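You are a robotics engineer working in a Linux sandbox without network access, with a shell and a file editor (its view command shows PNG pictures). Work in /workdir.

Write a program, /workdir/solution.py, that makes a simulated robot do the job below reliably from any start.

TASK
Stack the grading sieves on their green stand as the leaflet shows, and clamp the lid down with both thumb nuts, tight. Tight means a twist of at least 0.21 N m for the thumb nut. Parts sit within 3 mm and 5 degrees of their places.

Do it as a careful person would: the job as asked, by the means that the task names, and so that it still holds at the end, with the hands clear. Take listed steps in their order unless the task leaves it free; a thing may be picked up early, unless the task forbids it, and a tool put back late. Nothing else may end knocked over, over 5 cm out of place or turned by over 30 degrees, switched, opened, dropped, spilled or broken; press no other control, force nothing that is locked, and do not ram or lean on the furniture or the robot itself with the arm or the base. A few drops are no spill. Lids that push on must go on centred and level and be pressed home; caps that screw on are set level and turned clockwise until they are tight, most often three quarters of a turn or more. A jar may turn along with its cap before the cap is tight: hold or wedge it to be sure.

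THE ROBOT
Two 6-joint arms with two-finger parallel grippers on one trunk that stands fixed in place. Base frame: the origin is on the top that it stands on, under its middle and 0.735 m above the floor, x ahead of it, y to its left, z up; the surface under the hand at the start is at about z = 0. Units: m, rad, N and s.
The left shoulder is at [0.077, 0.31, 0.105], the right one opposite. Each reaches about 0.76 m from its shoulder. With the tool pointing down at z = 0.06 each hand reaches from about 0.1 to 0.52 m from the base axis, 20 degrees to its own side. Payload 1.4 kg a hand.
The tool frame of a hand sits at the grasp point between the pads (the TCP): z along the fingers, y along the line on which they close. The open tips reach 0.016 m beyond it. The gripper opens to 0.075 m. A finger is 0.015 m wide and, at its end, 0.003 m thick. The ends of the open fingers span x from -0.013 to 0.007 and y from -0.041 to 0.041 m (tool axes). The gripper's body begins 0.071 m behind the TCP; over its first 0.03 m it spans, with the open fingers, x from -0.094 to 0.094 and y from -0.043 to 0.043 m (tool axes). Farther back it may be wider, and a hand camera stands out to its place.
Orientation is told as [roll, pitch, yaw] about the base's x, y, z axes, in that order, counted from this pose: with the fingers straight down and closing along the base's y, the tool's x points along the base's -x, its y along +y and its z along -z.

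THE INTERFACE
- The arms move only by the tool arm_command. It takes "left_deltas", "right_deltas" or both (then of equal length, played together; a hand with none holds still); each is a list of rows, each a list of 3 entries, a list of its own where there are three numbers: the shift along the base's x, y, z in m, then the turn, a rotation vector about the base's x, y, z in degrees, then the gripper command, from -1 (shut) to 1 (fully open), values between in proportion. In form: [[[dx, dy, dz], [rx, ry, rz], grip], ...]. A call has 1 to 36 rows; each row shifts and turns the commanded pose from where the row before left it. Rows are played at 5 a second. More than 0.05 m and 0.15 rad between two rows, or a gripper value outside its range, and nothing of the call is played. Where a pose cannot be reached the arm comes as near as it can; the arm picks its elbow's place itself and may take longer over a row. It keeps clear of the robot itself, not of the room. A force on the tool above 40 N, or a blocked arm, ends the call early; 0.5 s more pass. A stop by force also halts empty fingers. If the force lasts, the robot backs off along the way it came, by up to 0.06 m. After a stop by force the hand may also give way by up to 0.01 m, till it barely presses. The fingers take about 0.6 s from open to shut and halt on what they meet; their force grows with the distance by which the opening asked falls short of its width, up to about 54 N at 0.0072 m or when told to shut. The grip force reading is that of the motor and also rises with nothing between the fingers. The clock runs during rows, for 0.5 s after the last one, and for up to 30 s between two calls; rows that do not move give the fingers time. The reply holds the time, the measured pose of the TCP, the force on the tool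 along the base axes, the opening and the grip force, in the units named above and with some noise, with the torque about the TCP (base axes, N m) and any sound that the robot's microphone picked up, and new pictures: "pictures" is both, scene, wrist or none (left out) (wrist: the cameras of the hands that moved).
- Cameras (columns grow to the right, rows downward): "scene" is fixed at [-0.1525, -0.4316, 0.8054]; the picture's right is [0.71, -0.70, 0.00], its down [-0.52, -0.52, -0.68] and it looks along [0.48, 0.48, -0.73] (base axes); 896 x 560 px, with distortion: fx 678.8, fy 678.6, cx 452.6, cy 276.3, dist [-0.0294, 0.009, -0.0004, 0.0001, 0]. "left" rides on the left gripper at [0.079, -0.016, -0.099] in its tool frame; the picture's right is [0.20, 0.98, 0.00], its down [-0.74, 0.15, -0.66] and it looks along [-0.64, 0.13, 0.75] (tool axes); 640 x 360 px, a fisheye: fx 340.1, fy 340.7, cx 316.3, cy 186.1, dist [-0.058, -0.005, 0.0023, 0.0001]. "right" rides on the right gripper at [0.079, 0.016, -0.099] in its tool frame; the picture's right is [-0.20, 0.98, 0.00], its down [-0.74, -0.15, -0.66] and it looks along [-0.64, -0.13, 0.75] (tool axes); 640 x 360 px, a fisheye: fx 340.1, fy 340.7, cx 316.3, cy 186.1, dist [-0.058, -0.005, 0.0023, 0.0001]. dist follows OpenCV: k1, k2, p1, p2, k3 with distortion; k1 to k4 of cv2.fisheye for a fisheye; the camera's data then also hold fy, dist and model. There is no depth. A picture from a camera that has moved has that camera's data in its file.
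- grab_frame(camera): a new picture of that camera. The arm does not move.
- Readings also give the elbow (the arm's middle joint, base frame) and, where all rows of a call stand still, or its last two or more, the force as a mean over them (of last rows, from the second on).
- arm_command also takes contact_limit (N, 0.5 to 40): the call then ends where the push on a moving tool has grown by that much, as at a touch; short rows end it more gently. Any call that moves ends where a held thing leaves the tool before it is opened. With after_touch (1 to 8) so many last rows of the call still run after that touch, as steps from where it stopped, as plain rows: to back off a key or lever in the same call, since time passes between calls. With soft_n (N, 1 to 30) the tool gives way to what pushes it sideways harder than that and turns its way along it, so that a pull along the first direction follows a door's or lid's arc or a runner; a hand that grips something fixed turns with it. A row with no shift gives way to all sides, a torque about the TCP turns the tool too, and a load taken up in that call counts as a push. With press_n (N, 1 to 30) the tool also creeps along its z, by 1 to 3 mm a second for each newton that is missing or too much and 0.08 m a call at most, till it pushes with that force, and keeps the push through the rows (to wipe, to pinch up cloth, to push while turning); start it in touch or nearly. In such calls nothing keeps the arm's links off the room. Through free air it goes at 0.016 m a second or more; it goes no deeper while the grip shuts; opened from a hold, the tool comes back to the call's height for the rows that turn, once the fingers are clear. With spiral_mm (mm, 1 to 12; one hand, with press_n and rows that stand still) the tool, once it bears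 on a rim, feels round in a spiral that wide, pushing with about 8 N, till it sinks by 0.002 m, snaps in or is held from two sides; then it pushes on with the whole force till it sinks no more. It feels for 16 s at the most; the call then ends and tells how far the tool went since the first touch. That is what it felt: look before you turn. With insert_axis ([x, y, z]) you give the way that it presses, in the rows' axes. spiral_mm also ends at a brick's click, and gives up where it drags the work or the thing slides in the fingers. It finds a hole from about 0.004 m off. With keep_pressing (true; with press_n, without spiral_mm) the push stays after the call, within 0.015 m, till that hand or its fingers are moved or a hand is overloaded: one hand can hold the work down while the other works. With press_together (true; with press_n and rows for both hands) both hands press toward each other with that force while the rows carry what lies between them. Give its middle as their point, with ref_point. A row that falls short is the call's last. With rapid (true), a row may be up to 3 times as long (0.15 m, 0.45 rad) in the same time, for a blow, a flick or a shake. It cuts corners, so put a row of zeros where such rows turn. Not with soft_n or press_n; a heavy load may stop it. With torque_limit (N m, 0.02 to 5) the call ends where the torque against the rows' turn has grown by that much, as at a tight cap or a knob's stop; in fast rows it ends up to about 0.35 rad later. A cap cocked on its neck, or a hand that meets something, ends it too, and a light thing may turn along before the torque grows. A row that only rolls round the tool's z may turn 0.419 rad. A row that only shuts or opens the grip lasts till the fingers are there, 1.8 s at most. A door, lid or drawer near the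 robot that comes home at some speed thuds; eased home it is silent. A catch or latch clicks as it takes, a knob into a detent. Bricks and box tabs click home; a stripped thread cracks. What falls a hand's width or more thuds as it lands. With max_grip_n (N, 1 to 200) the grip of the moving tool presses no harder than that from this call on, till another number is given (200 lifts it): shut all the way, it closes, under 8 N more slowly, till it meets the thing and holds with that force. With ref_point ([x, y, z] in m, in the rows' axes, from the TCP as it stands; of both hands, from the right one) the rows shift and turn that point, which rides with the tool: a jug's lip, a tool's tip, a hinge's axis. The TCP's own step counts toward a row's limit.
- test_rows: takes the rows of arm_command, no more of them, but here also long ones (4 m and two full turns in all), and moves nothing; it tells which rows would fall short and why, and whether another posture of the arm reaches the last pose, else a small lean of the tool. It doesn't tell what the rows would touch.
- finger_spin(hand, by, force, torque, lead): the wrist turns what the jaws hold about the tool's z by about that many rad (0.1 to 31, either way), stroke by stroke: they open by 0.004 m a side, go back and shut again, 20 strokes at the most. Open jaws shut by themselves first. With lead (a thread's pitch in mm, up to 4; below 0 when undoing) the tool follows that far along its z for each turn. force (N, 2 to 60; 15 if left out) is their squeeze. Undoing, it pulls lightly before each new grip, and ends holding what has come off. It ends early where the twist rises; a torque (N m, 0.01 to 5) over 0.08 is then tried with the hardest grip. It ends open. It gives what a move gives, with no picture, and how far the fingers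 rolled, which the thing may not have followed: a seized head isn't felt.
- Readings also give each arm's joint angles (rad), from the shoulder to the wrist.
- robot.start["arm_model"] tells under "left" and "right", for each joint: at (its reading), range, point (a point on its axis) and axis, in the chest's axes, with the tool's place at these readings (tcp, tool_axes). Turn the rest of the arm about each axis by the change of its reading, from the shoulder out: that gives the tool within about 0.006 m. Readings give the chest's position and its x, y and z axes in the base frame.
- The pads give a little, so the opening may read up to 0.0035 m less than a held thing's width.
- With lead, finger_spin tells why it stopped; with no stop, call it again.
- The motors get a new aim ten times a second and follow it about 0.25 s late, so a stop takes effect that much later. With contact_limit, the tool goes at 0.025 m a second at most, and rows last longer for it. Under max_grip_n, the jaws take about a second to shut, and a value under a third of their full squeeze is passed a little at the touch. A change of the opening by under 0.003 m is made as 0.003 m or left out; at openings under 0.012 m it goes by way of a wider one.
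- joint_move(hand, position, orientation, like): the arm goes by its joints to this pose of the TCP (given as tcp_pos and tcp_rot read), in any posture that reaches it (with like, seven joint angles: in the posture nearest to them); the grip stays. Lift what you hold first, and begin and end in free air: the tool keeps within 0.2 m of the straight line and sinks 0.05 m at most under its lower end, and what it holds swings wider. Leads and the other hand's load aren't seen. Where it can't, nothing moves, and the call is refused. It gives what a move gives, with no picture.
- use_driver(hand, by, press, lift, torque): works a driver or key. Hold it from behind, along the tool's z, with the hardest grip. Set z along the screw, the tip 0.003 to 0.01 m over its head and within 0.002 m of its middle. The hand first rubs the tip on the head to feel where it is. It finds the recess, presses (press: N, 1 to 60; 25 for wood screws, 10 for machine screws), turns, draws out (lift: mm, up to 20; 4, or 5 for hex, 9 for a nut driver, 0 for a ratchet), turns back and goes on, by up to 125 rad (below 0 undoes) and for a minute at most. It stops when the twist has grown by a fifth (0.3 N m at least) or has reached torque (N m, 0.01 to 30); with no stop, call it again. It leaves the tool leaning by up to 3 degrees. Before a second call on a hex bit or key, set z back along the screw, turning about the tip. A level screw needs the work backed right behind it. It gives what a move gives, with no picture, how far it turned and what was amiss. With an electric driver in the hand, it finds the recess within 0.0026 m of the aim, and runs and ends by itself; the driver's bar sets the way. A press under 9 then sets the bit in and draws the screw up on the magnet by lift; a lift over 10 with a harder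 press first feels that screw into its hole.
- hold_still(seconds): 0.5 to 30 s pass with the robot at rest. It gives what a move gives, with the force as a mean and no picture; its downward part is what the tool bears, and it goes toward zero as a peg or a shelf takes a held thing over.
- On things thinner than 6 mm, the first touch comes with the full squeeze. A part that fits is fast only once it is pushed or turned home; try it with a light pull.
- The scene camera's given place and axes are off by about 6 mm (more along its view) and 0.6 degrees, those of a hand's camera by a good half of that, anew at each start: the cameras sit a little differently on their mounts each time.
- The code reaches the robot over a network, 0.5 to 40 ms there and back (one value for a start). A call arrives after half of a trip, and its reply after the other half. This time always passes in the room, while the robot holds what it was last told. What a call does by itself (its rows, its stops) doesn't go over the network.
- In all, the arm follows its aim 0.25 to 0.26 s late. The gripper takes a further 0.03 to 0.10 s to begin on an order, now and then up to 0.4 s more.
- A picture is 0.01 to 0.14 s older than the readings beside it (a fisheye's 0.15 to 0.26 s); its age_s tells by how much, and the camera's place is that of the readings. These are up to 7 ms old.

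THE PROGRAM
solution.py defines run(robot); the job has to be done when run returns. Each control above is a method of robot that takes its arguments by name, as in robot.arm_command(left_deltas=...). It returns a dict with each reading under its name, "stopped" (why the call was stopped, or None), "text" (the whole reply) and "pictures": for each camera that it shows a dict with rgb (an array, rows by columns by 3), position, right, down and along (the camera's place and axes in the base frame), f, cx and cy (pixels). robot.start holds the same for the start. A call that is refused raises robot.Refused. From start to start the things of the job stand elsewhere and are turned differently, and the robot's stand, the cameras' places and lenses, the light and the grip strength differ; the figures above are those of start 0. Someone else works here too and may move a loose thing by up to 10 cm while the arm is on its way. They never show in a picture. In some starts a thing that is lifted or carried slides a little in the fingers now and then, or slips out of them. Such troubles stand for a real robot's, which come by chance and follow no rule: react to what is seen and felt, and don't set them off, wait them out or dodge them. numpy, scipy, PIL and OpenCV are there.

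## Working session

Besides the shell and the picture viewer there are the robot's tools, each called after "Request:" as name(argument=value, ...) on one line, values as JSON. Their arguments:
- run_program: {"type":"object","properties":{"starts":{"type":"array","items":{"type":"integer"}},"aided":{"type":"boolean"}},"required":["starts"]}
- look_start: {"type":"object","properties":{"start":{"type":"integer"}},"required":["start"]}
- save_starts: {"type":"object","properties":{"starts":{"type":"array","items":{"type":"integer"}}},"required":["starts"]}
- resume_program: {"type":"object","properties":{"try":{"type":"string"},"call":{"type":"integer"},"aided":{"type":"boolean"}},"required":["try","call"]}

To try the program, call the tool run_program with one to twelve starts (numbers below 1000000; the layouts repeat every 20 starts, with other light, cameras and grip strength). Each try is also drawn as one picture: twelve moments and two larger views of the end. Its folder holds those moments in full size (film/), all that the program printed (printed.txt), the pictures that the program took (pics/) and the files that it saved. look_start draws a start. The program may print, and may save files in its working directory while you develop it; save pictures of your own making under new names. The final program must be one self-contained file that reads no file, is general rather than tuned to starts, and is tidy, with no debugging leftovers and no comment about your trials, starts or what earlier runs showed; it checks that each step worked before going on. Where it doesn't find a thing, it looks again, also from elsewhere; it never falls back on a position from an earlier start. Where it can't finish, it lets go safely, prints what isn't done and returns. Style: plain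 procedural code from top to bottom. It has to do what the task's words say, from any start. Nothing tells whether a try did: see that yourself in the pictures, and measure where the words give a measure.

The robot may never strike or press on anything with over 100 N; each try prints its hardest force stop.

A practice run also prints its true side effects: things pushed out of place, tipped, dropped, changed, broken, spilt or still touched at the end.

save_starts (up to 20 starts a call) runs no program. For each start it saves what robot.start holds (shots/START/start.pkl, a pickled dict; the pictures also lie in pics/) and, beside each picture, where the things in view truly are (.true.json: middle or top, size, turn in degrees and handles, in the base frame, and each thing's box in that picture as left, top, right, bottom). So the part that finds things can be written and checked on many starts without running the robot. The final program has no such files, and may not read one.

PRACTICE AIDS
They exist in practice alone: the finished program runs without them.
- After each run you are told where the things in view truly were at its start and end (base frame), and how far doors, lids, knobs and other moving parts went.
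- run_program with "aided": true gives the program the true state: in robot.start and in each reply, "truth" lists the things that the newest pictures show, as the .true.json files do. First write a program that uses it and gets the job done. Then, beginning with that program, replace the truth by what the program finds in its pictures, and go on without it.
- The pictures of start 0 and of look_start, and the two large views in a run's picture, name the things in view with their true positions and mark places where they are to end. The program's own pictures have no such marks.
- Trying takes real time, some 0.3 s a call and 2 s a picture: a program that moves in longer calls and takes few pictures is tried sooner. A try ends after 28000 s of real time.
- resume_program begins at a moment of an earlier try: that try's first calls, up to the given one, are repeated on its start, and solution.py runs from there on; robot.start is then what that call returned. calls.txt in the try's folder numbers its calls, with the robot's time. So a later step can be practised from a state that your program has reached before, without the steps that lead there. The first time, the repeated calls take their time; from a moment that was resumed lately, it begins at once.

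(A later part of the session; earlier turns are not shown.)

```bash
cd /workdir/dev; cat p2_vision.py
```

```text
# ---------------------------------------------------------------- cameras

def camera(picture):
    """Lens, given pose and the features of a picture: log red/blue, log green/red and log brightness."""
    logs = np.log(cv2.GaussianBlur(picture["rgb"].astype(np.float32), (0, 0), 0.8) + 12)
    axes = np.array([picture["right"], picture["down"], picture["along"]], float).T
    return {"pose": (np.array(picture["position"], float), axes), "rgb": picture["rgb"],
            "f": np.array([picture["f"], picture.get("fy", picture["f"])]), "c": np.array([picture["cx"], picture["cy"]]),
            "dist": np.array(picture.get("dist", np.zeros(5)), float), "fisheye": picture.get("model") == "fisheye",
            "features": np.dstack([logs[..., 0] - logs[..., 2], logs[..., 1] - logs[..., 0], logs.mean(2)])}


def stretch(cam, t):
    k = cam["dist"]
    if cam["fisheye"]:
        return 1 + t * (k[0] + t * (k[1] + t * (k[2] + t * k[3])))
    return 1 + t * (k[0] + t * (k[1] + t * k[4]))


def project(cam, pose, P):
    X = (np.asarray(P, float) - pose[0]) @ pose[1]
    r = np.hypot(X[..., 0], X[..., 1]) + 1e-12
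    a = np.arctan2(r, X[..., 2])
    a = a if cam["fisheye"] else np.tan(np.minimum(a, 1.3))
    return X[..., :2] * (a * stretch(cam, np.minimum(a * a, 2.0)) / r)[..., None] * cam["f"] + cam["c"]


def rays(cam, pose, pixels):
    xy = (np.asarray(pixels, float) - cam["c"]) / cam["f"]
    a = r = np.linalg.norm(xy, axis=-1) + 1e-12
    for _ in range(8):
        a = r / stretch(cam, np.minimum(a * a, 2.0))
    a = a if cam["fisheye"] else np.arctan(a)
    return np.concatenate([xy * (np.sin(a) / r)[..., None], np.cos(a)[..., None]], -1) @ pose[1].T


def on_level(cam, pose, pixels, z):
    d = rays(cam, pose, pixels)
    return pose[0] + d * ((z - pose[0][2]) / np.minimum(d[..., 2], -1e-3))[..., None]


def sample(image, pixels, outside=0):
    g = np.asarray(pixels, np.float32)
    flat = g if g.ndim == 3 else g[None]
    values = cv2.remap(image, flat[..., 0], flat[..., 1], cv2.INTER_LINEAR, borderValue=(outside,) * 3)
    return values if g.ndim == 3 else values[0]


# ---------------------------------------------------------------- edge models
# An edge is an array with a row for each point: place (3), tangent (3), outward direction (3), the change of the
# features on going outward (3; zeros for any change), and the radius by which the edge is rounded (1).

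ANY, LIGHTER, DARKER = (0, 0, 0), (0, 0, 1), (0, 0, -1)
OFF_WOOD, OFF_GREEN, OFF_STEEL, OFF_BRASS = (-1, 0, 0), (0.3, -0.8, 0.1), (1, 0, 0), (-0.7, 0, 0.2)
OFF_BAND = {"fine": (0.7, -0.3, 0), "medium": (-0.6, 0, 0), "coarse": (-0.3, 0.6, 0)}


def edge(P, T, out, change, rounding=0.0):
    rows = np.empty((len(P), 13))
    rows[:, :3], rows[:, 3:6], rows[:, 6:9], rows[:, 9:12], rows[:, 12] = P, T, out, change, rounding
    return rows


def line_edge(a, b, n, out, change, rounding=0.0):
    a, b = np.asarray(a, float), np.asarray(b, float)
    return edge(a + (b - a) * ((np.arange(n) + 0.5) / n)[:, None], unit(b - a), out, change, rounding)


def ring_edge(pose, height, radius, n, change, arc=(0, np.pi), rounding=0.0, out=(1, 0)):
    """An arc, given by its middle and half its angle; out is the outward direction's radial and upward part."""
    a = arc[0] + arc[1] * ((2 * np.arange(n) + 1) / n - 1)
    c, s, (x, y, z) = np.cos(a)[:, None], np.sin(a)[:, None], pose[1].T
    radial = c * x + s * y
    return edge(pose[0] + z * height + (radius - rounding * out[0]) * radial, c * y - s * x, out[0] * radial + out[1] * z, change, rounding)


def in_sight(eye, pose, radius):
    """The arcs of a cylinder that face the eye and that face away from it."""
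    d = pose[1].T @ (eye - pose[0])
    a, half = np.arctan2(d[1], d[0]), np.arccos(min(radius / (np.hypot(d[0], d[1]) + 1e-9), 0.9))
    return (a, half - 0.12), (a + np.pi, np.pi - half)


def flank_edges(eye, pose, low, high, radius, n, change):
    """Both sides of a cylinder's outline."""
    z = pose[1][:, 2]
    out = unit(np.cross(z, pose[0] - eye))
    return np.vstack([line_edge(pose[0] + z * low, pose[0] + z * high, n, s * out, change, radius) for s in (1, -1)])


def slab_edges(eye, pose, half, low, high, spacing, change, rounding=0.0):
    """The outline of a flat box as seen from above."""
    edges = []
    for k in range(4):
        out, along = (pose[1] @ rz(k * np.pi / 2)).T[:2]
        middle = pose[0] + out * (half[k % 2] - rounding)
        middle = middle + pose[1][:, 2] * (low + rounding if (eye - middle) @ out > 0 else high - rounding)
        reach = along * (half[1 - k % 2] - 2 * rounding - 0.001)
        edges.append(line_edge(middle - reach, middle + reach, int(2 * half[1 - k % 2] / spacing + 0.37), out, change, rounding))
    return np.vstack(edges)


def finger_edges(gap):
    """The fingers' outlines in the tool's frame."""
    corners = np.array([[8.2, 1.7, 11], [8.2, 6.1, -13.8], [8.3, 21.1, -50], [-10.8, -1.0, 3.3], [-63.9, 2.4, -54.8]]) * 1e-3
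    edges = []
    for s in (1, -1):
        P = (corners + [0, gap / 2, 0]) * [1, s, 1]
        edges += [line_edge(P[0], P[1], 12, [0, s, 0], LIGHTER), line_edge(P[1], P[2], 24, [0, s, 0], LIGHTER),
                  line_edge(P[3], P[4], 24, [0, -s, 0], LIGHTER)]
    return np.vstack(edges)


def finger_mask(cam, mount, gap):
    """The pixels that the gripper covers."""
    mask = np.zeros(cam["rgb"].shape[:2], np.uint8)
    tip = [[8, 0, 16], [8, 3, 16], [0, 0, 16], [8, 6, -14], [8, 0, -14], [-26, 0, -14], [-24, 5, -14]]
    root = [[8, 6, -14], [8, 0, -14], [-26, 0, -14], [8, 22, -50], [8, 23, -64], [8, 2, -64], [-70, 2, -60], [-70, 23, -64]]
    hulls = [(np.array(h) * 1e-3 + [0, gap / 2, 0]) * [1, s, 1] for h in (tip, root) for s in (1, -1)]
    hulls.append(np.array([[0.008, y, z] for y in np.linspace(-0.05, 0.05, 5) for z in (-0.064, -0.085)]))
    for P in hulls:
        cv2.fillConvexPoly(mask, cv2.convexHull(np.round(project(cam, mount, P)).astype(np.int32)), 1)
    return np.maximum(cv2.dilate(mask, np.ones((7, 7))), lens_mask(cam))


def lens_mask(cam):
    """The dark corners of a fisheye picture."""
    v, u = np.indices(cam["rgb"].shape[:2])
    return (cam["fisheye"] & (np.hypot(u - cam["c"][0], v - cam["c"][1]) > 0.97 * cam["f"][0])).astype(np.uint8)


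def hidden(eye, P, solids):
    """Which points lie behind one of the upright cylinders (place, radius, low, high)."""
    behind = np.zeros(len(P), bool)
    d = P - eye
    for centre, radius, low, high in solids:
        e = eye[:2] - centre[:2]
        a, b = (d[:, :2] ** 2).sum(1) + 1e-12, d[:, :2] @ e
        root = b * b - a * (e @ e - radius ** 2)
        t0, t1 = [(-b + s * np.sqrt(np.maximum(root, 0))) / a for s in (-1, 1)]
        t0, t1 = np.maximum(t0, 0), np.minimum(t1, 1 - 0.003 / np.linalg.norm(d, axis=1))
        z0, z1 = eye[2] + d[:, 2] * t0, eye[2] + d[:, 2] * t1
        behind |= (root > 0) & (t0 < t1) & (np.maximum(z0, z1) > low) & (np.minimum(z0, z1) < high)
    return behind


# ---------------------------------------------------------------- fitting models to a picture

def edge_places(eye, rows):
    across = unit(np.cross(rows[:, 3:6], rows[:, :3] - eye))
    return rows[:, :3] + across * (rows[:, 12] * np.sign((across * rows[:, 6:9]).sum(1)))[:, None]


def thinned(pixels):
    """Picks points so that they lie some pixels apart."""
    run = np.cumsum(np.linalg.norm(np.diff(pixels, axis=0, prepend=pixels[:1]), axis=1)) // 2.5
    return np.diff(run, prepend=-1) > 0


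def edge_peaks(cam, mask, pixels, normals, change, reach):
    """Across each model point: the offsets searched, how much each looks like its edge, and the exact offsets."""
    steps = np.arange(-reach - 1, reach + 1.01, 0.5)
    grid = pixels[:, None] + steps[None, :, None] * normals[:, None]
    along = (normals[:, ::-1] * [1, -1])[:, None]
    profile = sum(sample(cam["features"], grid + a * along) for a in (-1.3, 0, 1.3)) / 3
    slope = profile[:, 4:] - profile[:, :-4]
    steps, grid = steps[2:-2], grid[:, 2:-2]
    strength = np.where(change.any(1)[:, None], (slope * change[:, None]).sum(2), np.linalg.norm(slope * [1, 1, 0.7], axis=2))
    before, here, after = strength[:, :-2], strength[:, 1:-1], strength[:, 2:]
    found = (here > before) & (here >= after) & (here > 0.04) & (sample(mask, grid, 1)[:, 1:-1] == 0)
    exact = steps[1:-1] + np.where(found, 0.25 * (before - after) / np.minimum(before - 2 * here + after, -1e-9), 0)
    return steps[1:-1], found * np.minimum(here / 0.14, 1), exact


def coarse_search(steps, peaks, J, offset, cov, precision, reach):
    """The step of the parameters that puts most model points on edges, by random search that narrows down."""
    best, rows = np.zeros(J.shape[1]), np.arange(len(J))
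    for blur in np.geomspace(max(reach / 6, 1.5), 1.2, 6):
        near = gaussian_filter1d(maximum_filter1d(peaks, int(2 * blur) | 1, axis=1), 1.4 * blur, axis=1)
        near[:, [0, -1]] = 0
        X = chance.multivariate_normal(best, cov, 1200)
        X[0] = best
        index = np.clip(np.round((X @ J.T - steps[0]) * 2).astype(int), 0, len(steps) - 1)
        score = near[rows, index].sum(1) - (((X + offset) @ precision) * (X + offset)).sum(1)
        top = X[np.argsort(-score)[:40]]
        best, cov = top[:12].mean(0), 1.3 * np.cov(top.T).reshape(cov.shape)
    return best


def fit_edges(cam, model, mean, cov, mask, solids=(), start=None, spread=None):
    """Finds x for which model(x) = (camera pose, {name: edge}) lies on the picture's edges.

    mean and cov tell what is known beforehand; the search begins at start and covers spread.
    Returns x, its covariance, the picture's own evidence (normal equations about x), and for each name the
    number of points in view and the share of them that lie on an edge.
    """
    x, precision = np.array(mean if start is None else start, float), np.linalg.inv(cov)
    spread = cov if spread is None else spread
    size = np.array(mask.shape[::-1])
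    mask = cv2.copyMakeBorder(mask[3:-3, 3:-3], 3, 3, 3, 3, cv2.BORDER_CONSTANT, value=1)

    def pixels_at(x):
        pose, edges = model(x)
        return project(cam, pose, edge_places(pose[0], np.vstack(list(edges.values()))))

    for share in (1.0, 0.1, 0.0, 0.0):
        pose, edges = model(x)
        rows = np.vstack(list(edges.values()))
        names = np.concatenate([[name] * len(e) for name, e in edges.items()])
        P = edge_places(pose[0], rows)
        u = project(cam, pose, P)
        normals = unit(project(cam, pose, P + 1e-4 * rows[:, 3:6]) - u)[:, ::-1] * [1, -1]
        normals *= np.sign(((project(cam, pose, P + 1e-4 * rows[:, 6:9]) - u) * normals).sum(1))[:, None]
        J = np.stack([((pixels_at(x + 1e-6 * e) - u) * normals).sum(1) / 1e-6 for e in np.eye(len(x))], 1)
        keep = (u > 2).all(1) & (u < size - 3).all(1) & ((P - pose[0]) @ pose[1][:, 2] > 0) & (np.abs(J).max(1) < 3e4)
        keep &= ~hidden(pose[0], P, solids) & thinned(u)
        if share == 0:
            keep &= sample(mask, u, 1) == 0
        if keep.sum() < 8:
            return {"x": x, "cov": cov, "A": 0 * cov, "b": 0 * x, "seen": {name: (0, 0.0) for name in edges}}
        u, normals, J, rows, names = u[keep], normals[keep], J[keep], rows[keep], names[keep]
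        reach = int(np.clip(3 * np.percentile(np.sqrt(share * ((J @ spread) * J).sum(1)), 90), 5, 70))
        steps, peaks, exact = edge_peaks(cam, mask, u, normals, rows[:, 9:12], reach)
        step = coarse_search(steps, peaks, J, x - mean, share * spread, precision, reach) if reach > 5 else 0 * x
        for width in (2.5, 2, 1.5, 1.2, 1, 1):
            misses = exact - (J @ step)[:, None]
            pick = np.arange(len(u)), (peaks * np.exp(-0.5 * (misses / (1.3 * width)) ** 2)).argmax(1)
            miss = misses[pick]
            weight = 0.7 * peaks[pick] / (1 + (miss / width) ** 2) ** 2
            A, b = (J * weight[:, None]).T @ J, (J * weight[:, None]).T @ miss
            last = np.linalg.solve(A + precision, b - precision @ (x + step - mean))
            step = step + last
        x = x + step
    hit = (peaks[pick] > 0) & (np.abs(miss) < 1.5)
    seen = {name: (int((names == name).sum()), float(hit[names == name].sum() / max((names == name).sum(), 1))) for name in edges}
    return {"x": x, "cov": np.linalg.inv(A + precision), "A": A, "b": b - A @ last, "seen": seen}


def agreement(fit, names):
    """The number of these edges' points that were confirmed, and their share of those in view."""
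    hits = sum(fit["seen"][name][0] * fit["seen"][name][1] for name in names)
    return hits, hits / max(sum(fit["seen"][name][0] for name in names), 1)


def best_fit(names, *arguments, start, spread):
    """Fits as fit_edges does, and searches again more widely while the named edges agree badly."""
    fits = []
    for scale in (1, 0.4, 3, 6):
        fits.append(fit_edges(*arguments, start=start, spread=spread * scale))
        if agreement(fits[-1], names)[1] > 0.75:
            break
    return max(fits, key=lambda fit: agreement(fit, names)[0])


def find_mount(hand, cam):
    """The camera's pose in the tool's frame, from where it sees the open fingers."""
    s = SIDE[hand]
    along, right = unit(np.array([-0.6428, s * 0.1334, 0.7543])), np.array([s * 0.2032, 0.9791, 0])
    right = unit(right - along * (right @ along))
    drawn = np.array([0.079, -s * 0.0165, -0.0987]), np.array([right, np.cross(along, right), along]).T
    edges = {"fingers": finger_edges(opening(hand))}
    fit = fit_edges(cam, lambda x: (nudged(drawn, x), edges), np.zeros(6), np.diag([0.0035 ** 2] * 3 + [0.004 ** 2] * 3), lens_mask(cam))
    return nudged(drawn, fit["x"]), fit["seen"]["fingers"][1]


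# ---------------------------------------------------------------- models of the things
# A thing's pose has its origin in the middle of its foot; world["things"] holds those that are not in a hand.

def rod_foot(k, stand=None):
    stand = stand or world["stand"]
    return stand[0] + stand[1][:, 1] * ROD_OFFSET * k


def board_edges(eye, pose):
    return slab_edges(eye, pose, BOARD_HALF, 0, BOARD_TOP, 0.01, OFF_WOOD)


def stand_edges(eye, pose):
    edges = {"plate": slab_edges(eye, pose, PLATE_HALF, PLATE_LOW, PLATE_TOP, 0.005, OFF_GREEN, PLATE_ROUND)}
    near, far = in_sight(eye, pose, SEAT_OUTER)
    edges["seat"] = np.vstack([ring_edge(pose, SEAT_TOP, SEAT_OUTER, 20, DARKER, near),
                               ring_edge(pose, SEAT_TOP, SEAT_INNER, 20, LIGHTER, (far[0], 1.1))])
    edges["rods"] = np.vstack([flank_edges(eye, (rod_foot(k, pose), pose[1]), 0.04, ROD_TOP - 0.003, ROD_RADIUS, 24, ANY) for k in (1, -1)])
    return edges


def sieve_edges(eye, name, pose):
    near, far = in_sight(eye, pose, RIM_RADIUS)
    band = OFF_BAND.get(name, ANY)
    edges = [flank_edges(eye, pose, BAND_LOW, BAND_HIGH, RIM_RADIUS, 6, band)]
    if name in OFF_BAND:
        edges += [ring_edge(pose, z, RIM_RADIUS, 24, band, near, out=(0, s)) for z, s in ((BAND_LOW, -1), (BAND_HIGH, 1))]
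    if name not in world["stack"][1:]:
        edges.append(ring_edge(pose, SHOULDER, RIM_RADIUS, 12 if name in OFF_BAND else 24, ANY, near))
    if name not in world["stack"][:-1]:
        edges += [ring_edge(pose, SIEVE_HEIGHT - BEAD, RIM_RADIUS, 44, ANY, far, BEAD),
                  ring_edge(pose, BEAD_LOW, RIM_RADIUS, 20, OFF_STEEL, near),
                  ring_edge(pose, SIEVE_HEIGHT - BEAD, MOUTH_RADIUS, 20, ANY, near, BEAD, (-1, 0))]
    return np.vstack(edges)


def lid_edges(eye, pose):
    far = in_sight(eye, pose, KNOB_RADIUS)[1]
    holes = [ring_edge(shifted(pose, pose[1][:, 0] * ROD_OFFSET * k), BAR_TOP, HOLE_RADIUS, 14, ANY) for k in (1, -1)]
    discs = [ring_edge(pose, LID_DISC, RIM_RADIUS, 30, ANY, (k * np.pi / 2, 1.2)) for k in (1, -1)]
    return np.vstack(holes + discs + [slab_edges(eye, pose, BAR_HALF, BAR_TOP, BAR_TOP, 0.004, ANY),
                                      ring_edge(pose, KNOB_TOP - 0.002, KNOB_RADIUS, 12, LIGHTER, far, 0.002),
                                      flank_edges(eye, pose, KNOB_TOP - 0.014, KNOB_TOP - 0.002, KNOB_RADIUS, 4, LIGHTER)])


def nut_edges(eye, pose):
    near, far = in_sight(eye, pose, NUT_RADIUS)
    from_above = pose[1][:, 2] @ (eye - pose[0]) > NUT_HEIGHT / 2
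    low, high = (HUB_HEIGHT, NUT_HEIGHT) if from_above else (NUT_HEIGHT, HUB_HEIGHT)
    return np.vstack([ring_edge(pose, low, NUT_RADIUS, 24, OFF_BRASS, near), ring_edge(pose, high, NUT_RADIUS, 24, OFF_BRASS, far),
                      flank_edges(eye, pose, HUB_HEIGHT, NUT_HEIGHT, NUT_RADIUS, 4, OFF_BRASS),
                      ring_edge(pose, NUT_HEIGHT if from_above else 0, BORE_RADIUS, 10, ANY)])


def thing_edges(eye, name, pose):
    return sieve_edges(eye, name, pose) if name in ORDER else lid_edges(eye, pose) if name == "lid" else nut_edges(eye, pose)


def solid_of(name, pose):
    """An upright cylinder that the thing fills."""
    if name in ORDER:
        return pose[0], RIM_RADIUS - 0.003, pose[0][2] + SHOULDER, pose[0][2] + SIEVE_HEIGHT - 0.004
    if name == "lid":
        return pose[0], RIM_RADIUS - 0.002, pose[0][2], pose[0][2] + LID_DISC - 0.002
    return pose[0], NUT_RADIUS - 0.003, pose[0][2] + HUB_HEIGHT + 0.003, pose[0][2] + NUT_HEIGHT - 0.003


def look(hand, free=None, picture=None):
    """Takes a wrist picture and learns the hand's true pose from it.

    free gives things, lying or held, whose poses are found too: {name: six spreads of shift and turn}.
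    Returns the fit; its "poses" are those things' poses. The caller decides whether to believe them.
    """
    cam = camera(picture or still_picture(hand))
    free, mount, read, held = free or {}, state["mount"][hand], read_pose(hand), state["held"][hand]
    state["looks"] += 1
    error, error_cov = hand_error(hand, read)
    things = dict(world["things"])
    if held:
        things[held[0]] = compose(nudged(read, error), held[1])
    fixed = [name for name in world["stack"] if name not in free]

    def poses_at(x):
        tool = nudged(read, x)
        poses = {name: things[name] for name in fixed}
        for name, nudge in zip(free, x[6:].reshape(-1, 6)):
            poses[name] = nudged_thing(name, compose(tool, held[1]) if held and name == held[0] else things[name], nudge)
        return compose(tool, mount), poses

    def model(x):
        eye, poses = poses_at(x)
        edges = {"board": board_edges(eye[0], world["board"]), **stand_edges(eye[0], world["stand"])}
        return eye, {**edges, **{name: thing_edges(eye[0], name, pose) for name, pose in poses.items()}}

    marks = ["board", "plate", "seat", "rods"] + fixed
    cover = finger_mask(cam, mount, opening(hand)), [solid_of(name, pose) for name, pose in things.items()]
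    fit = best_fit(marks, cam, model, error, error_cov, *cover, start=error, spread=2 * error_cov)
    loose = np.diag(np.maximum(np.ravel(list(free.values())), 1e-5) ** 2)
    if free:
        rest = np.zeros(len(loose))
        start, near = (fit["x"], fit["cov"]) if agreement(fit, marks)[1] > 0.5 else (error, error_cov)
        fit = best_fit(free, cam, model, np.r_[error, rest], block_diag(error_cov, loose), *cover,
                       start=np.r_[start, rest], spread=block_diag(near, loose))
    fit["eye"], fit["poses"] = poses_at(fit["x"])
    fit["cam"], fit["tool"], fit["model"] = cam, nudged(read, fit["x"]), model
    hits, share = agreement(fit, marks)
    fit["located"] = hits > 20 and share > 0.55
    if fit["located"]:
        A, b, extra = fit["A"], fit["b"], np.linalg.inv(loose)
        gain = A[:6, 6:] @ np.linalg.inv(A[6:, 6:] + extra)
        values, vectors = np.linalg.eigh(A[:6, :6] - gain @ A[6:, :6])
        roots = np.sqrt(np.maximum(values, 1e-3))
        L = (vectors * roots).T
        pull = b[:6] - gain @ (b[6:] - extra @ fit["x"][6:])
        note_error(hand, error_basis(hand, read), L, L @ fit["x"][:6] + vectors.T @ pull / roots)
    return fit


def nudged_thing(name, pose, x):
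    """A thing's pose nudged about the height at which it is gripped."""
    height = (SIEVE_HEIGHT if name in ORDER else KNOB_TOP - 0.01 if name == "lid" else 0.012) * UP
    return compose(nudged(compose(pose, (height, np.eye(3))), x), (-height, np.eye(3)))
```

```bash
cd /workdir/dev; cat p3_motion.py; cat p5_task.py
```

```text
# ---------------------------------------------------------------- clearance

def hand_balls(hand, gap, held):
    """Balls (x, y, z, radius in the tool's frame) that fill the gripper, its camera and what it holds."""
    finger = np.array([[4, 2, 12, 3], [2, 3, 4, 5], [-6, 2, 2, 4], [2, 4, -8, 6], [-14, 3, -9, 5], [0, 7, -22, 8], [-13, 6, -22, 8],
                       [-27, 4, -22, 7], [-2, 11, -38, 10], [-20, 10, -38, 10], [-40, 7, -38, 9], [-4, 13, -55, 12],
                       [-29, 13, -55, 12], [-54, 12, -54, 13], [-74, 12, -63, 14], [-85, 12, -74, 13]]) * 1e-3
    finger = finger + [0, gap / 2, 0, 0]
    side = -SIDE[hand]
    body = [[x, y, -76, 13] for x in (-82, -56, -30, -4) for y in (-32, -11, 11, 32)]
    body += [[-44, 0, z, 32] for z in (-105, -135, -166)] + [[-80, 0, -105, 20]]
    body += [[86, 17 * side, -107, 20], [62, 13 * side, -112, 10], [42, 10 * side, -116, 10], [22, 7 * side, -120, 10], [2, 4 * side, -124, 10]]
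    balls = [finger, finger * [1, -1, 1, 1], np.array(body) * 1e-3]
    if held:
        own = thing_balls(held[0])
        balls.append(np.c_[held[1][0] + own[:, :3] @ held[1][1].T, own[:, 3]])
    return np.vstack(balls)


def thing_balls(name):
    a = np.linspace(0, 2 * np.pi, 20, endpoint=False)
    ring = np.c_[np.cos(a), np.sin(a), 0 * a, 0 * a]
    if name in ORDER:
        return np.vstack([ring * (RIM_RADIUS - 0.008) + [0, 0, z, 0.008] for z in (0.008, 0.021, 0.034)])
    if name == "lid":
        bar = [[x * k, 0, 0.014, 0.011] for x in (0.058, 0.073) for k in (1, -1)]
        return np.vstack([ring * (RIM_RADIUS - 0.006) + [0, 0, 0.006, 0.006], bar, [[0, 0, 0.029, 0.014]]])
    return ring[::2] * 0.008 + [0, 0, 0.01, 0.008]


def arm_balls(hand, q):
    points, axes, _ = arm_chain(hand, q)
    forearm = np.linspace(points[2] + 0.03 * UP, points[3], 6)
    upper = np.linspace(points[1], points[2], 6)
    motor = points[4] + np.outer([0.01, 0.05], axes[4])
    return np.c_[np.vstack([forearm, upper, motor]), [0.045] * 12 + [0.038] * 2]


def cylinder_gap(P, centre, radius, top, wall=None):
    side, above = np.hypot(P[:, 0] - centre[0], P[:, 1] - centre[1]) - radius, P[:, 2] - top
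    if wall:
        side = np.abs(side + wall) - wall
    return np.hypot(np.maximum(side, 0), np.maximum(above, 0)) + np.minimum(np.maximum(side, above), 0)


def box_gap(P, pose, half, top):
    local = (P - pose[0]) @ pose[1]
    d = np.c_[np.abs(local[:, :2]) - half, local[:, 2] - top]
    return np.linalg.norm(np.maximum(d, 0), axis=1) + np.minimum(d.max(1), 0)


def gaps(balls, skip=()):
    """How far each ball is from the nearest thing in the room, leaving out those named."""
    P = balls[:, :3]
    found = [P[:, 2] + ("ground" in skip), np.hypot(P[:, 0], P[:, 1]) - 0.07]
    if "ground" not in skip:
        found.append(box_gap(P, world["board"], BOARD_HALF, BOARD_TOP))
    if "plate" not in skip:
        found.append(box_gap(P, world["stand"], PLATE_HALF, SEAT_TOP))
    found += [cylinder_gap(P, rod_foot(k), ROD_RADIUS, ROD_TOP) for k in (1, -1) if k not in skip]
    sheet = world["leaflet"]
    slope = ry(np.arctan2(LEAFLET_LEAN, LEAFLET_TOP))
    found.append(box_gap(P, compose(sheet, (slope[:, 0] * 0.1, slope)), (0.1, LEAFLET_HALF), np.hypot(LEAFLET_LEAN, LEAFLET_TOP)))
    for name, pose in world["things"].items():
        if name in skip:
            continue
        if name in ORDER:
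            found.append(cylinder_gap(P, pose[0], RIM_RADIUS, pose[0][2] + SIEVE_HEIGHT))
        elif name == "lid":
            found += [cylinder_gap(P, pose[0], RIM_RADIUS, pose[0][2] + LID_DISC), box_gap(P, pose, BAR_HALF, BAR_TOP),
                      cylinder_gap(P, pose[0], KNOB_RADIUS, pose[0][2] + KNOB_TOP)]
        else:
            found.append(np.linalg.norm(P - pose[0] - pose[1][:, 2] * 0.011, axis=1) - 0.016)
    return np.min(found, 0) - balls[:, 3]


def placed(balls, pose):
    return np.c_[pose[0] + balls[:, :3] @ pose[1].T, balls[:, 3]]


def clearance(hand, poses, gap, held=None, skip=()):
    """For each true pose of the tool, how far the arm and its load stay from everything else."""
    own = hand_balls(hand, gap, held)
    balls = np.array([np.vstack([placed(own, pose), arm_balls(hand, joints_for(hand, pose))]) for pose in poses])
    room = gaps(balls.reshape(-1, 4), skip).reshape(len(poses), -1).min(1)
    other = "right" if hand == "left" else "left"
    pose = read_pose(other)
    rest = np.vstack([placed(hand_balls(other, 0.075, state["held"][other])[10::4], pose), arm_balls(other, joints_for(other, pose))])
    apart = np.linalg.norm(balls[:, ::3, None, :3] - rest[:, :3], axis=3) - balls[:, ::3, None, 3] - rest[:, 3]
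    return np.minimum(room, apart.min((1, 2)) - 0.02)


# ---------------------------------------------------------------- moving

def call(name, **arguments):
    reply = getattr(state["robot"], name)(**arguments)
    state["reading"].update({key: value for key, value in reply.items() if key.startswith(("left_", "right_"))})
    return reply


def come_to_rest(hand):
    for _ in range(6):
        before = read_pose(hand)
        call("hold_still", seconds=0.5)
        moved = difference(read_pose(hand), before)
        if np.linalg.norm(moved[:3]) < 0.0006 and np.linalg.norm(moved[3:]) < 0.003:
            return


def still_picture(hand):
    """A wrist picture that fits the readings, although it is older than they are."""
    come_to_rest(hand)
    return call("grab_frame", camera=hand)["pictures"][hand]


def play(hand, poses, gap=None, rest=0, **options):
    """Sends read poses as rows, then so many still rows. Returns why the arm stopped, or None."""
    if gap is not None:
        state["grip"][hand] = float(np.clip(gap / 0.0375 - 1, -1, 1))
    rows = []
    for pose in list(poses) + [poses[-1] if len(poses) else state["aim"][hand]] * rest:
        step = difference(pose, state["aim"][hand])
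        parts = int(max(np.linalg.norm(step[:3]) / 0.045, np.linalg.norm(step[3:]) / 0.14)) + 1
        rows += [[(step[:3] / parts).tolist(), np.degrees(step[3:] / parts).tolist(), state["grip"][hand]]] * parts
        state["aim"][hand] = pose
    for i in range(0, len(rows), 36):
        reply = call("arm_command", **{hand + "_deltas": rows[i:i + 36]}, **options)
        if reply["stopped"]:
            state["aim"][hand] = read_pose(hand)
            return reply["stopped"]
    return None


def set_gap(hand, gap, **options):
    return play(hand, [], gap, 1, **options)


def straight(a, b, step=0.012, turn=0.07):
    d = difference(b, a)
    n = int(max(np.linalg.norm(d[:3]) / step, np.linalg.norm(d[3:]) / turn)) + 1
    return [nudged(a, d * (i + 1) / n) for i in range(n)]


def slide(hand, pose, step=0.012, **options):
    """Moves in a straight line to a true pose."""
    return play(hand, straight(state["aim"][hand], as_read(hand, pose), step), **options)


def settle(hand, pose, within=0.0008, tries=5):
    """Corrects what friction leaves of the way to a true pose. Returns the distance that remains."""
    goal = as_read(hand, pose)
    for i in range(tries + 1):
        miss = difference(goal, read_pose(hand))
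        if i == tries or (np.linalg.norm(miss[:3]) < within and np.linalg.norm(miss[3:]) < 8 * within):
            return np.linalg.norm(miss[:3])
        aim = nudged(state["aim"][hand], 0.8 * miss)
        lead = difference(aim, goal)
        lead *= min(1, 0.012 / (np.linalg.norm(lead[:3]) + 1e-9), 0.05 / (np.linalg.norm(lead[3:]) + 1e-9))
        play(hand, [nudged(goal, lead)], rest=2)


def joint_path(hand, corners, step=0.03, turn=0.11):
    """Read poses along straight lines in joint space, slower at the corners."""
    poses = []
    for a, b in zip(corners, corners[1:]):
        fine = [tool_pose(hand, a + (b - a) * t) for t in np.linspace(0, 1, 5)]
        moves = np.array([difference(p, q) for p, q in zip(fine, fine[1:])])
        n = int(4.8 * max(np.linalg.norm(moves[:, :3], axis=1).max() / step, np.linalg.norm(moves[:, 3:], axis=1).max() / turn)) + 1
        t = np.arange(1, n + 1) / n
        poses += [tool_pose(hand, a + (b - a) * s) for s in t - 0.4 * np.sin(2 * np.pi * t) / (2 * np.pi)]
    return poses


def find_route(hand, start, goal, gap):
    """Corners of a way in joint space that keeps clear of everything, or None."""
    held = state["held"][hand]
    ends = [tool_pose(hand, q) for q in (start, goal)]
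    errors = [hand_error(hand, pose)[0] for pose in ends]
    error = np.mean([np.r_[e[:3], pose[1].T @ e[3:]] for e, pose in zip(errors, ends)], 0)

    def room(qs):
        poses = [tool_pose(hand, q) for q in qs]
        return poses, clearance(hand, [(p + error[:3], R @ rot(error[3:])) for p, R in poses], gap, held)

    end_room = room([start, goal])[1]

    def passable(a, b):
        n = int(np.abs((b - a) * [1, 1, 1, 0.6, 0.5, 0.4]).sum() / 0.04) + 2
        poses, found = room([a + (b - a) * t for t in np.linspace(0, 1, n)])
        wanted = np.min([[0.022] * n] + [[r - 0.003 + 0.15 * np.linalg.norm(p - end[0]) for p, _ in poses] for r, end in zip(end_room, ends)], 0)
        return (found >= wanted).all()

    if passable(start, goal):
        return [start, goal]
    reached = [[[start]], [[goal]]]
    for i in range(500):
        mine, theirs = reached[i % 2], reached[1 - i % 2]
        way = mine[0] if i < 60 or chance.random() < 0.4 else mine[chance.integers(len(mine))]
        q = way[-1] + (theirs[0][0] - way[-1]) * chance.random() * chance.choice([0, 0.5, 1])
        q = q + chance.normal(size=6) * [0.1, 0.1, 0.1, 0.15, 0.08, 0.15] + np.array([0, -0.45, 0, 0.1, 0, 0]) * chance.random()
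        q[2] -= 0.4 * chance.random()
        q = np.clip(q, Q_LOW + 0.03, Q_HIGH - 0.03)
        if room([q])[1][0] < 0.022 or not passable(way[-1], q):
            continue
        mine.append(way + [q])
        for other in [theirs[0]] + sorted(theirs[1:], key=lambda w: np.abs(w[-1] - q).sum())[:2]:
            if passable(q, other[-1]):
                route = mine[-1] + other[::-1]
                return route[::-1] if i % 2 else route
    return None


def travel(hand, pose, gap=None):
    """Goes round all obstacles to a true pose."""
    start = np.clip(joints_for(hand, state["aim"][hand]), Q_LOW, Q_HIGH)
    goal = joints_for(hand, as_read(hand, pose))
    route = joint_room(goal) > -0.05 and find_route(hand, start, np.clip(goal, Q_LOW + 0.005, Q_HIGH - 0.005), max(opening(hand), gap or 0))
    if not route:
        raise GiveUp(f"the {hand} arm has no free way to {np.round(pose[0], 3)}")
    return play(hand, joint_path(hand, route), gap)


def reachable(hand, pose, room=0.04):
    return joint_room(joints_for(hand, as_read(hand, pose))) > room


def begin(robot):
    state.update(robot=robot, reading=dict(robot.start), looks=0, errors={hand: [] for hand in SIDE}, solved={},
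                 held={hand: None for hand in SIDE}, grip={hand: 1.0 for hand in SIDE}, mount={},
                 offset={hand: (np.zeros(3), np.eye(3)) for hand in SIDE})
    state["aim"] = {hand: read_pose(hand) for hand in SIDE}
    world.clear()
    world.update(things={}, stack=[])


# ---------------------------------------------------------------- choosing grips

def rating(hand, poses, gap, skip=()):
    """How well these true poses suit: 1 with ample room in the joints and around the arm, under 0.3 if too tight."""
    room = min(joint_room(joints_for(hand, compose(pose, state["offset"][hand]))) for pose in poses)
    if room < 0.06:
        return room
    own = hand_balls(hand, gap, None)
    balls = np.array([np.vstack([placed(own, pose), arm_balls(hand, joints_for(hand, pose))]) for pose in poses])
    wanted = np.minimum(0.003 + 0.17 * np.linalg.norm(balls[0, :, :3] - poses[0][0], axis=1), 0.03)
    leeway = (gaps(balls.reshape(-1, 4), skip).reshape(len(poses), -1) / wanted).min()
    return min(room / 0.2, leeway, 1) + 0.1 * min(room, 0.6) + 0.05 * min(leeway, 2)


def best_yaw(hand, poses_for, gap, skip, step=10):
    """The rating and the yaw of the best among the moves poses_for(yaw)."""
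    return max((rating(hand, poses_for(yaw), gap, skip), yaw) for yaw in range(-180, 180, step))


def wall_grip(foot, yaw, lean, side):
    """The tool's pose for pinching the wall of a sieve that lies on that side of the fingers."""
    R = tool_rot(yaw, lean)
    return foot + UP * (SIEVE_HEIGHT - 0.004) + R @ [0.0025, -side * WALL_RADIUS, 0], R


def with_lift(pose, height):
    return [pose, shifted(pose, UP * height)]


def way_in(pose):
    """From a place on the stand back to where the way in between the rods begins."""
    return [pose] + [shifted(pose, world["stand"][1] @ [-x, 0, 0.032]) for x in (0, 0.035, 0.07, 0.105)]


def next_seat():
    return at_height(world["stand"][0], SEAT_FLOOR + len(world["stack"]) * SIEVE_PITCH)


def plan_sieve(name, target):
    """The best way to bring a sieve to the target: rating, hand, lean, side, yaw to pick up and yaw to put down."""
    plans = []
    for hand in SIDE:
        for lean, liking in ((30, 0.0), (38, -0.15), (20, -0.05)):
            for side in (1, -1):
                pick = best_yaw(hand, lambda yaw: with_lift(wall_grip(world["things"][name][0], yaw, lean, side), 0.045), 0.04, [name])
                if pick[0] > 0.3:
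                    put = best_yaw(hand, lambda yaw: way_in(wall_grip(target, yaw, lean, side)), 0.02, [name])
                    plans.append((min(pick[0], put[0]) + liking + 0.05 * (hand == "left"), hand, lean, side, pick[1], put[1]))
    return max(plans, default=(-1,))


def knob_grip(foot, yaw, lean):
    R = tool_rot(yaw, lean)
    return foot + UP * (KNOB_TOP - 0.005) + R @ [0.002, 0, 0], R


def yaw_of(R):
    return np.degrees(np.arctan2(R[1, 0], R[0, 0]))


def plan_lid():
    """The best way to bring the lid onto the rods: rating, hand, lean, yaw to pick up and yaw to put down."""
    lid, seat, plans = world["things"]["lid"], next_seat(), []
    turn = yaw_of(world["stand"][1]) + 90 - yaw_of(lid[1])
    for hand in SIDE:
        for lean, liking in ((30, 0.0), (38, -0.1), (23, -0.05)):
            for yaw in range(-90, 91, 10):
                put = rating(hand, way_in(knob_grip(seat, yaw, lean))[:4], 0.04, ["lid"])
                for pick_yaw in (yaw - turn, yaw - turn + 180) if put > 0.3 else ():
                    pick = rating(hand, with_lift(knob_grip(lid[0], pick_yaw, lean), 0.05), 0.05, ["lid"])
                    plans.append((min(pick, put) + liking - abs(yaw) / 300, hand, lean, pick_yaw, yaw))
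    return max(plans, default=(-1,))


def nut_grip(nut, yaw, lean):
    """The tool's pose for holding a nut's head with the fingertips; yaw and lean count in the nut's axes."""
    R = nut[1] @ tool_rot(yaw, lean)
    return nut[0] + nut[1][:, 2] * (HUB_HEIGHT + NUT_HEIGHT) / 2 - R @ [0.002, 0, 0.009], R
```

```bash
cd /workdir/dev; cat dbg.py; echo -------; cat e4.py; echo -------; cat e5.py; echo ------; cat e6.py
```

```text
import pickle, copy, traceback, time
np.set_printoptions(precision=4, suppress=True, linewidth=200)
LOG = []
_call, _look = call, look
def call(name, **kw):
    r = _call(name, **kw)
    state['ncall'] = state.get('ncall', 0) + (name != 'grab_frame')
    if r.get('truth'): state['truth'] = {**state.get('truth', {}), **{t['name'] + ('' if t['name'] != 'thumb nut' else str(i)): t for i, t in enumerate(r['truth'])}}; state['truth_now'] = r['truth']
    if r.get('pictures'): state['pic'] = r['pictures']
    if r.get('stopped'): print('   STOP', name, r['stopped'])
    for l in r.get('text', '').split('\n'):
        if 'sound' in l or 'hear' in l: print('   SOUND', state['ncall'], l)
    if 't' in r: state['t'] = r['t']
    state['reply'] = r
    return r
def snapshot():
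    return copy.deepcopy(({k: v for k, v in state.items() if k not in ('robot', 'reading', 'pic', 'reply', 'truth', 'truth_now', 'scene')}, {k: v for k, v in state['reading'].items() if k.startswith(('left_', 'right_'))}, world))
def overlay(cam, pose, edges, scale=1.5):
    im = cv2.resize(((cam['rgb'][..., ::-1] / 255.) ** .75 * 255).astype(np.uint8), None, fx=scale, fy=scale, interpolation=cv2.INTER_CUBIC)
    for e in edges.values():
        for u in project(cam, pose, edge_places(pose[0], e)):
            if np.abs(u).max() < 3000: cv2.circle(im, tuple(np.round(((u + .5) * scale - .5) * 16).astype(int)), 10, (0, 255, 0), -1, cv2.LINE_AA, 4)
    return im
def look(hand, free=None, picture=None, **kw):
    picture = picture or still_picture(hand)
    snap = snapshot(); before = true_pose(hand)
    fit = _look(hand, free, picture, **kw)
    n = len(LOG)
    LOG.append(dict(hand=hand, free=free, kw=kw, pic={**picture, 'rgb': cv2.imencode('.png', picture['rgb'])[1]}, snap=snap, truth=state.get('truth_now'), x=fit['x'], poses=fit['poses'], tool=fit['tool'], seen=fit['seen'], ncall=state.get('ncall')))
    d = difference(fit['tool'], before)
    print(f"   look{n} c{state.get('ncall')} {hand[0]} {'ok' if fit['located'] else 'LOST'} d", np.round(d[:3] * 1e3, 1), np.round(np.degrees(d[3:]), 1), 'sd', np.round(np.sqrt(np.diag(fit['cov'])[:3]) * 1e3, 1), ' '.join(f'{k}:{a}/{b:.2f}' for k, (a, b) in fit['seen'].items() if a), *[f"| {k} {np.round(fit['poses'][k][0] * 1e3, 1)} tilt {tilt_of(fit['poses'][k][1]):.1f}" for k in free or {}])
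    cv2.imwrite(f'look{n:03d}.jpg', overlay(fit['cam'], *fit['model'](fit['x'])), [1, 88])
    return fit
def show(hand, tag=''):
    r = state['reading']; p, R = true_pose(hand); d = difference(read_pose(hand), state['aim'][hand])
    print(tag, 'c%s' % state.get('ncall'), 'p', np.round(p * 1e3, 1), 'lag', np.round(d[:3] * 1e3, 1), np.round(np.degrees(d[3:]), 1), 'F', r[hand + '_contact_force'], 'T', r[hand + '_wrist_torque'], 'open', r[hand + '_opening'], r[hand + '_finger_force'])
NAMES = {'catch pan': 'pan', 'fine sieve': 'fine', 'medium sieve': 'medium', 'coarse sieve': 'coarse', 'clamp lid': 'lid'}
def world_from_truth(truth):
    n = 0
    for t in truth:
        c, a = np.array(t['centre']), np.radians(t['yaw'])
        if t['name'] in NAMES: world['things'][NAMES[t['name']]] = (at_height(c, t['foot_top_z'][0]), rz(a))
        elif t['name'] == 'thumb nut': world['things'][f'nut{n}'] = (at_height(c, t['foot_top_z'][0]), np.eye(3)); n += 1
        elif t['name'] == 'sieve leaflet': world['leaflet'] = (at_height(c, 0) - [.0965, 0, 0], rz(a + np.pi / 2))
        else: world['stand' if 'stand' in t['name'] else 'board'] = (at_height(c, 0), rz(a + np.pi / 2))
def tell(*names):
    r = call('grab_frame', camera='scene')
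    for t in r.get('truth', []):
        if any(n in t['name'] for n in names): print('   TRUE', t['name'], t['centre'], 'yaw', t['yaw'], 'tilt', t['tilt'], t['foot_top_z'])
def save():
    pickle.dump(LOG, open('log.pkl', 'wb')); pickle.dump(snapshot(), open('end.pkl', 'wb'))

def resume(robot, path):
    s, r, w = pickle.load(open(path, 'rb'))
    begin(robot); state.update(s); state['reading'].update(r); state['reading'].update({k: v for k, v in robot.start.items() if k.startswith(('left_', 'right_'))}); world.update(w)
def park(h):
    travel(h, tool_pose(h, np.array([.9*SIDE[h], -.45, 1.75, 1.3, 0, 0])))
-------

def park(h):
    travel(h, tool_pose(h, np.array([.9*SIDE[h], -.45, 1.75, 1.3, 0, 0])))

def stack_try(name):
    seat = next_seat()
    pl = plan_sieve(name, seat); print(name, pl)
    _, h, lean, side, yaw_pick, yaw_place = pl
    park('left' if h == 'right' else 'right')
    T = world['things'][name]
    g = wall_grip(T[0], yaw_pick, lean, side)
    travel(h, shifted(g, UP * .06), .04)
    f = look(h, {name: [.004, .004, 0, 0, 0, 0]}); T = world['things'][name] = f['poses'][name]
    g = wall_grip(T[0], yaw_pick, lean, side)
    slide(h, shifted(g, UP * .025)); slide(h, g); settle(h, g); show(h, 'at grasp')
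    f = look(h, {name: [.002, .002, 0, 0, 0, 0]})
    set_gap(h, 0); show(h, 'shut'); tell(name)
    state['held'][h] = (name, compose(invert(true_pose(h)), world['things'].pop(name)))
    slide(h, shifted(g, UP * .05)); show(h, 'lifted')
    def relook():
        f = look(h, {name: [.003, .003, .003, .06, .06, 0]}); state['held'][h] = (name, compose(invert(f['tool']), f['poses'][name]))
    relook(); tell(name)
    def goal(up):
        R = tool_rot(yaw_place, lean); ax = R @ state['held'][h][1][1][:, 2]
        R = rot(np.cross(ax, UP)) @ R
        return seat + UP * up - R @ state['held'][h][1][0], R
    travel(h, way_in(goal(0))[-1]); relook(); slide(h, goal(.032)); relook()
    slide(h, goal(.012)); settle(h, goal(.012)); relook(); settle(h, goal(.012)); show(h, 'hover'); tell(name)
    for up in (.008, .004, 0, -.004, -.008):
        play(h, [shifted(state['aim'][h], -UP * .004)], rest=2); show(h, up)
    relook(); tell(name)
    set_gap(h, .02); state['held'][h] = None
    world['things'][name] = (seat, np.eye(3)); world['stack'].append(name)
    p, R = true_pose(h)
    slide(h, (p + UP * .035, R)); look(h, {name: [.002, .002, .003, .03, .03, 0]}); tell(name, 'stand')

def run(robot):
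    begin(robot); world_from_truth(robot.start['truth'])
    try:
        for h in SIDE:
            state['mount'][h], q = find_mount(h, camera(robot.start['pictures'][h])); print(h, state['mount'][h][0], q)
        h = 'right'
        travel(h, (np.array([.26, -.15, .16]), tool_rot(30, 12))); look(h)
        park(h)
        h = 'left'
        travel(h, (np.array([.26, .27, .2]), tool_rot(-40, 12))); look(h)
        for name in ORDER: stack_try(name)
        park('left'); park('right')
    except Exception: traceback.print_exc(file=__import__('sys').stdout)
    save()
-------

def run(robot):
    resume(robot, '/workdir/runs/007_start0/end.pkl')
    for n,k in enumerate(world['stack']): world['things'][k]=(np.array([.3925,.096,.027+.034*n]),np.eye(3))
    try:
        pl = plan_lid(); print(pl)
        _, h, lean, yaw_pick, yaw_place = pl
        name = 'lid'; T = world['things'][name]; seat = next_seat()
        g = knob_grip(T[0], yaw_pick, lean)
        travel(h, shifted(g, UP * .06), .05)
        f = look(h, {name: [.004, .004, 0, 0, 0, .05]}); T = world['things'][name] = f['poses'][name]
        g = knob_grip(T[0], yaw_pick, lean)
        slide(h, shifted(g, UP * .025)); f = look(h, {name: [.002, .002, 0, 0, 0, .02]}); slide(h, g); settle(h, g); show(h, 'at grasp')
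        f = look(h, {name: [.002, .002, 0, 0, 0, .02]})
        set_gap(h, 0); show(h, 'shut'); tell(name)
        state['held'][h] = (name, compose(invert(true_pose(h)), world['things'].pop(name)))
        slide(h, shifted(g, UP * .05)); show(h, 'lifted')
        def relook():
            f = look(h, {name: [.002, .002, .002, .03, .03, .03]}); state['held'][h] = (name, compose(invert(f['tool']), f['poses'][name])); print('      yaw', yaw_of(f['poses'][name][1]), 'inhand', state['held'][h][1][0])
        relook(); tell(name)
        def goal(up):
            now = tool_rot(yaw_place, lean) @ state['held'][h][1][1]
            R = world['stand'][1] @ rz(np.pi / 2 * np.sign(now[1, 0]))
            return compose((seat + UP * up, R), invert(state['held'][h][1]))
        travel(h, shifted(goal(.036), [-.07, 0, 0])); relook(); tell(name)
        slide(h, goal(.034)); relook(); settle(h, goal(.026)); relook(); settle(h, goal(.026)); relook(); show(h, 'hover'); tell(name)
        for up in range(9):
            play(h, [shifted(state['aim'][h], -UP * .004)], rest=2); show(h, up)
        relook(); tell(name)
    except Exception: traceback.print_exc(file=__import__('sys').stdout)
    save()
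------

def run(robot):
    resume(robot, '/workdir/runs/008_start0/end.pkl')
    try:
        h = 'left'; lean = 33
        set_gap(h, .045); state['held'][h] = None
        world['things']['lid'] = (next_seat(), rz(-np.pi/2)); world['stack'].append('lid')
        p, R = true_pose(h); slide(h, (p + [-.02, 0.01, .035], R)); look(h); tell('lid')
        name = 'nut1'; T = world['things'][name]; print(T[0])
        r, yaw = best_yaw(h, lambda y: with_lift(nut_grip(T, y, lean), .05), .05, [name]); print(r, yaw)
        g = nut_grip(T, yaw, lean)
        travel(h, shifted(g, UP * .05), .05)
        f = look(h, {name: [.004, .004, 0, 0, 0, 0]}); T = world['things'][name] = f['poses'][name]
        g = nut_grip(T, yaw, lean)
        slide(h, shifted(g, UP * .015)); settle(h, shifted(g, UP * .015)); f = look(h, {name: [.002, .002, 0, 0, 0, 0]}); T = world['things'][name] = f['poses'][name]
        g = nut_grip(T, yaw, lean); slide(h, g); settle(h, g); show(h, 'at grasp')
        f = look(h, {name: [.002, .002, 0, 0, 0, 0]})
        set_gap(h, 0); show(h, 'shut'); tell('nut')
        state['held'][h] = (name, compose(invert(true_pose(h)), world['things'].pop(name)))
        slide(h, shifted(g, UP * .05)); show(h, 'lifted')
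        def relook():
            f = look(h, {name: [.002, .002, .002, .03, .03, 0]}); state['held'][h] = (name, compose(invert(f['tool']), f['poses'][name])); print('      inhand', state['held'][h][1][0])
        relook(); tell('nut')
        k = 1; top = at_height(rod_foot(k), ROD_TOP)
        def goal(up, yaw=20):
            R = tool_rot(yaw, lean); ax = R @ state['held'][h][1][1][:, 2]
            R = rot(np.cross(ax, UP)) @ R
            return top + UP * up - R @ state['held'][h][1][0], R
        travel(h, shifted(goal(.02), [-.03, 0, 0])); relook(); tell('nut')
        slide(h, goal(.012)); relook(); settle(h, goal(.003), .0005); relook(); settle(h, goal(.003), .0005); relook(); show(h, 'hover'); tell('nut')
        for up in range(6):
            play(h, [shifted(state['aim'][h], -UP * .003)], rest=2); show(h, up)
        relook(); tell('nut')
    except Exception: traceback.print_exc(file=__import__('sys').stdout)
    save()
```

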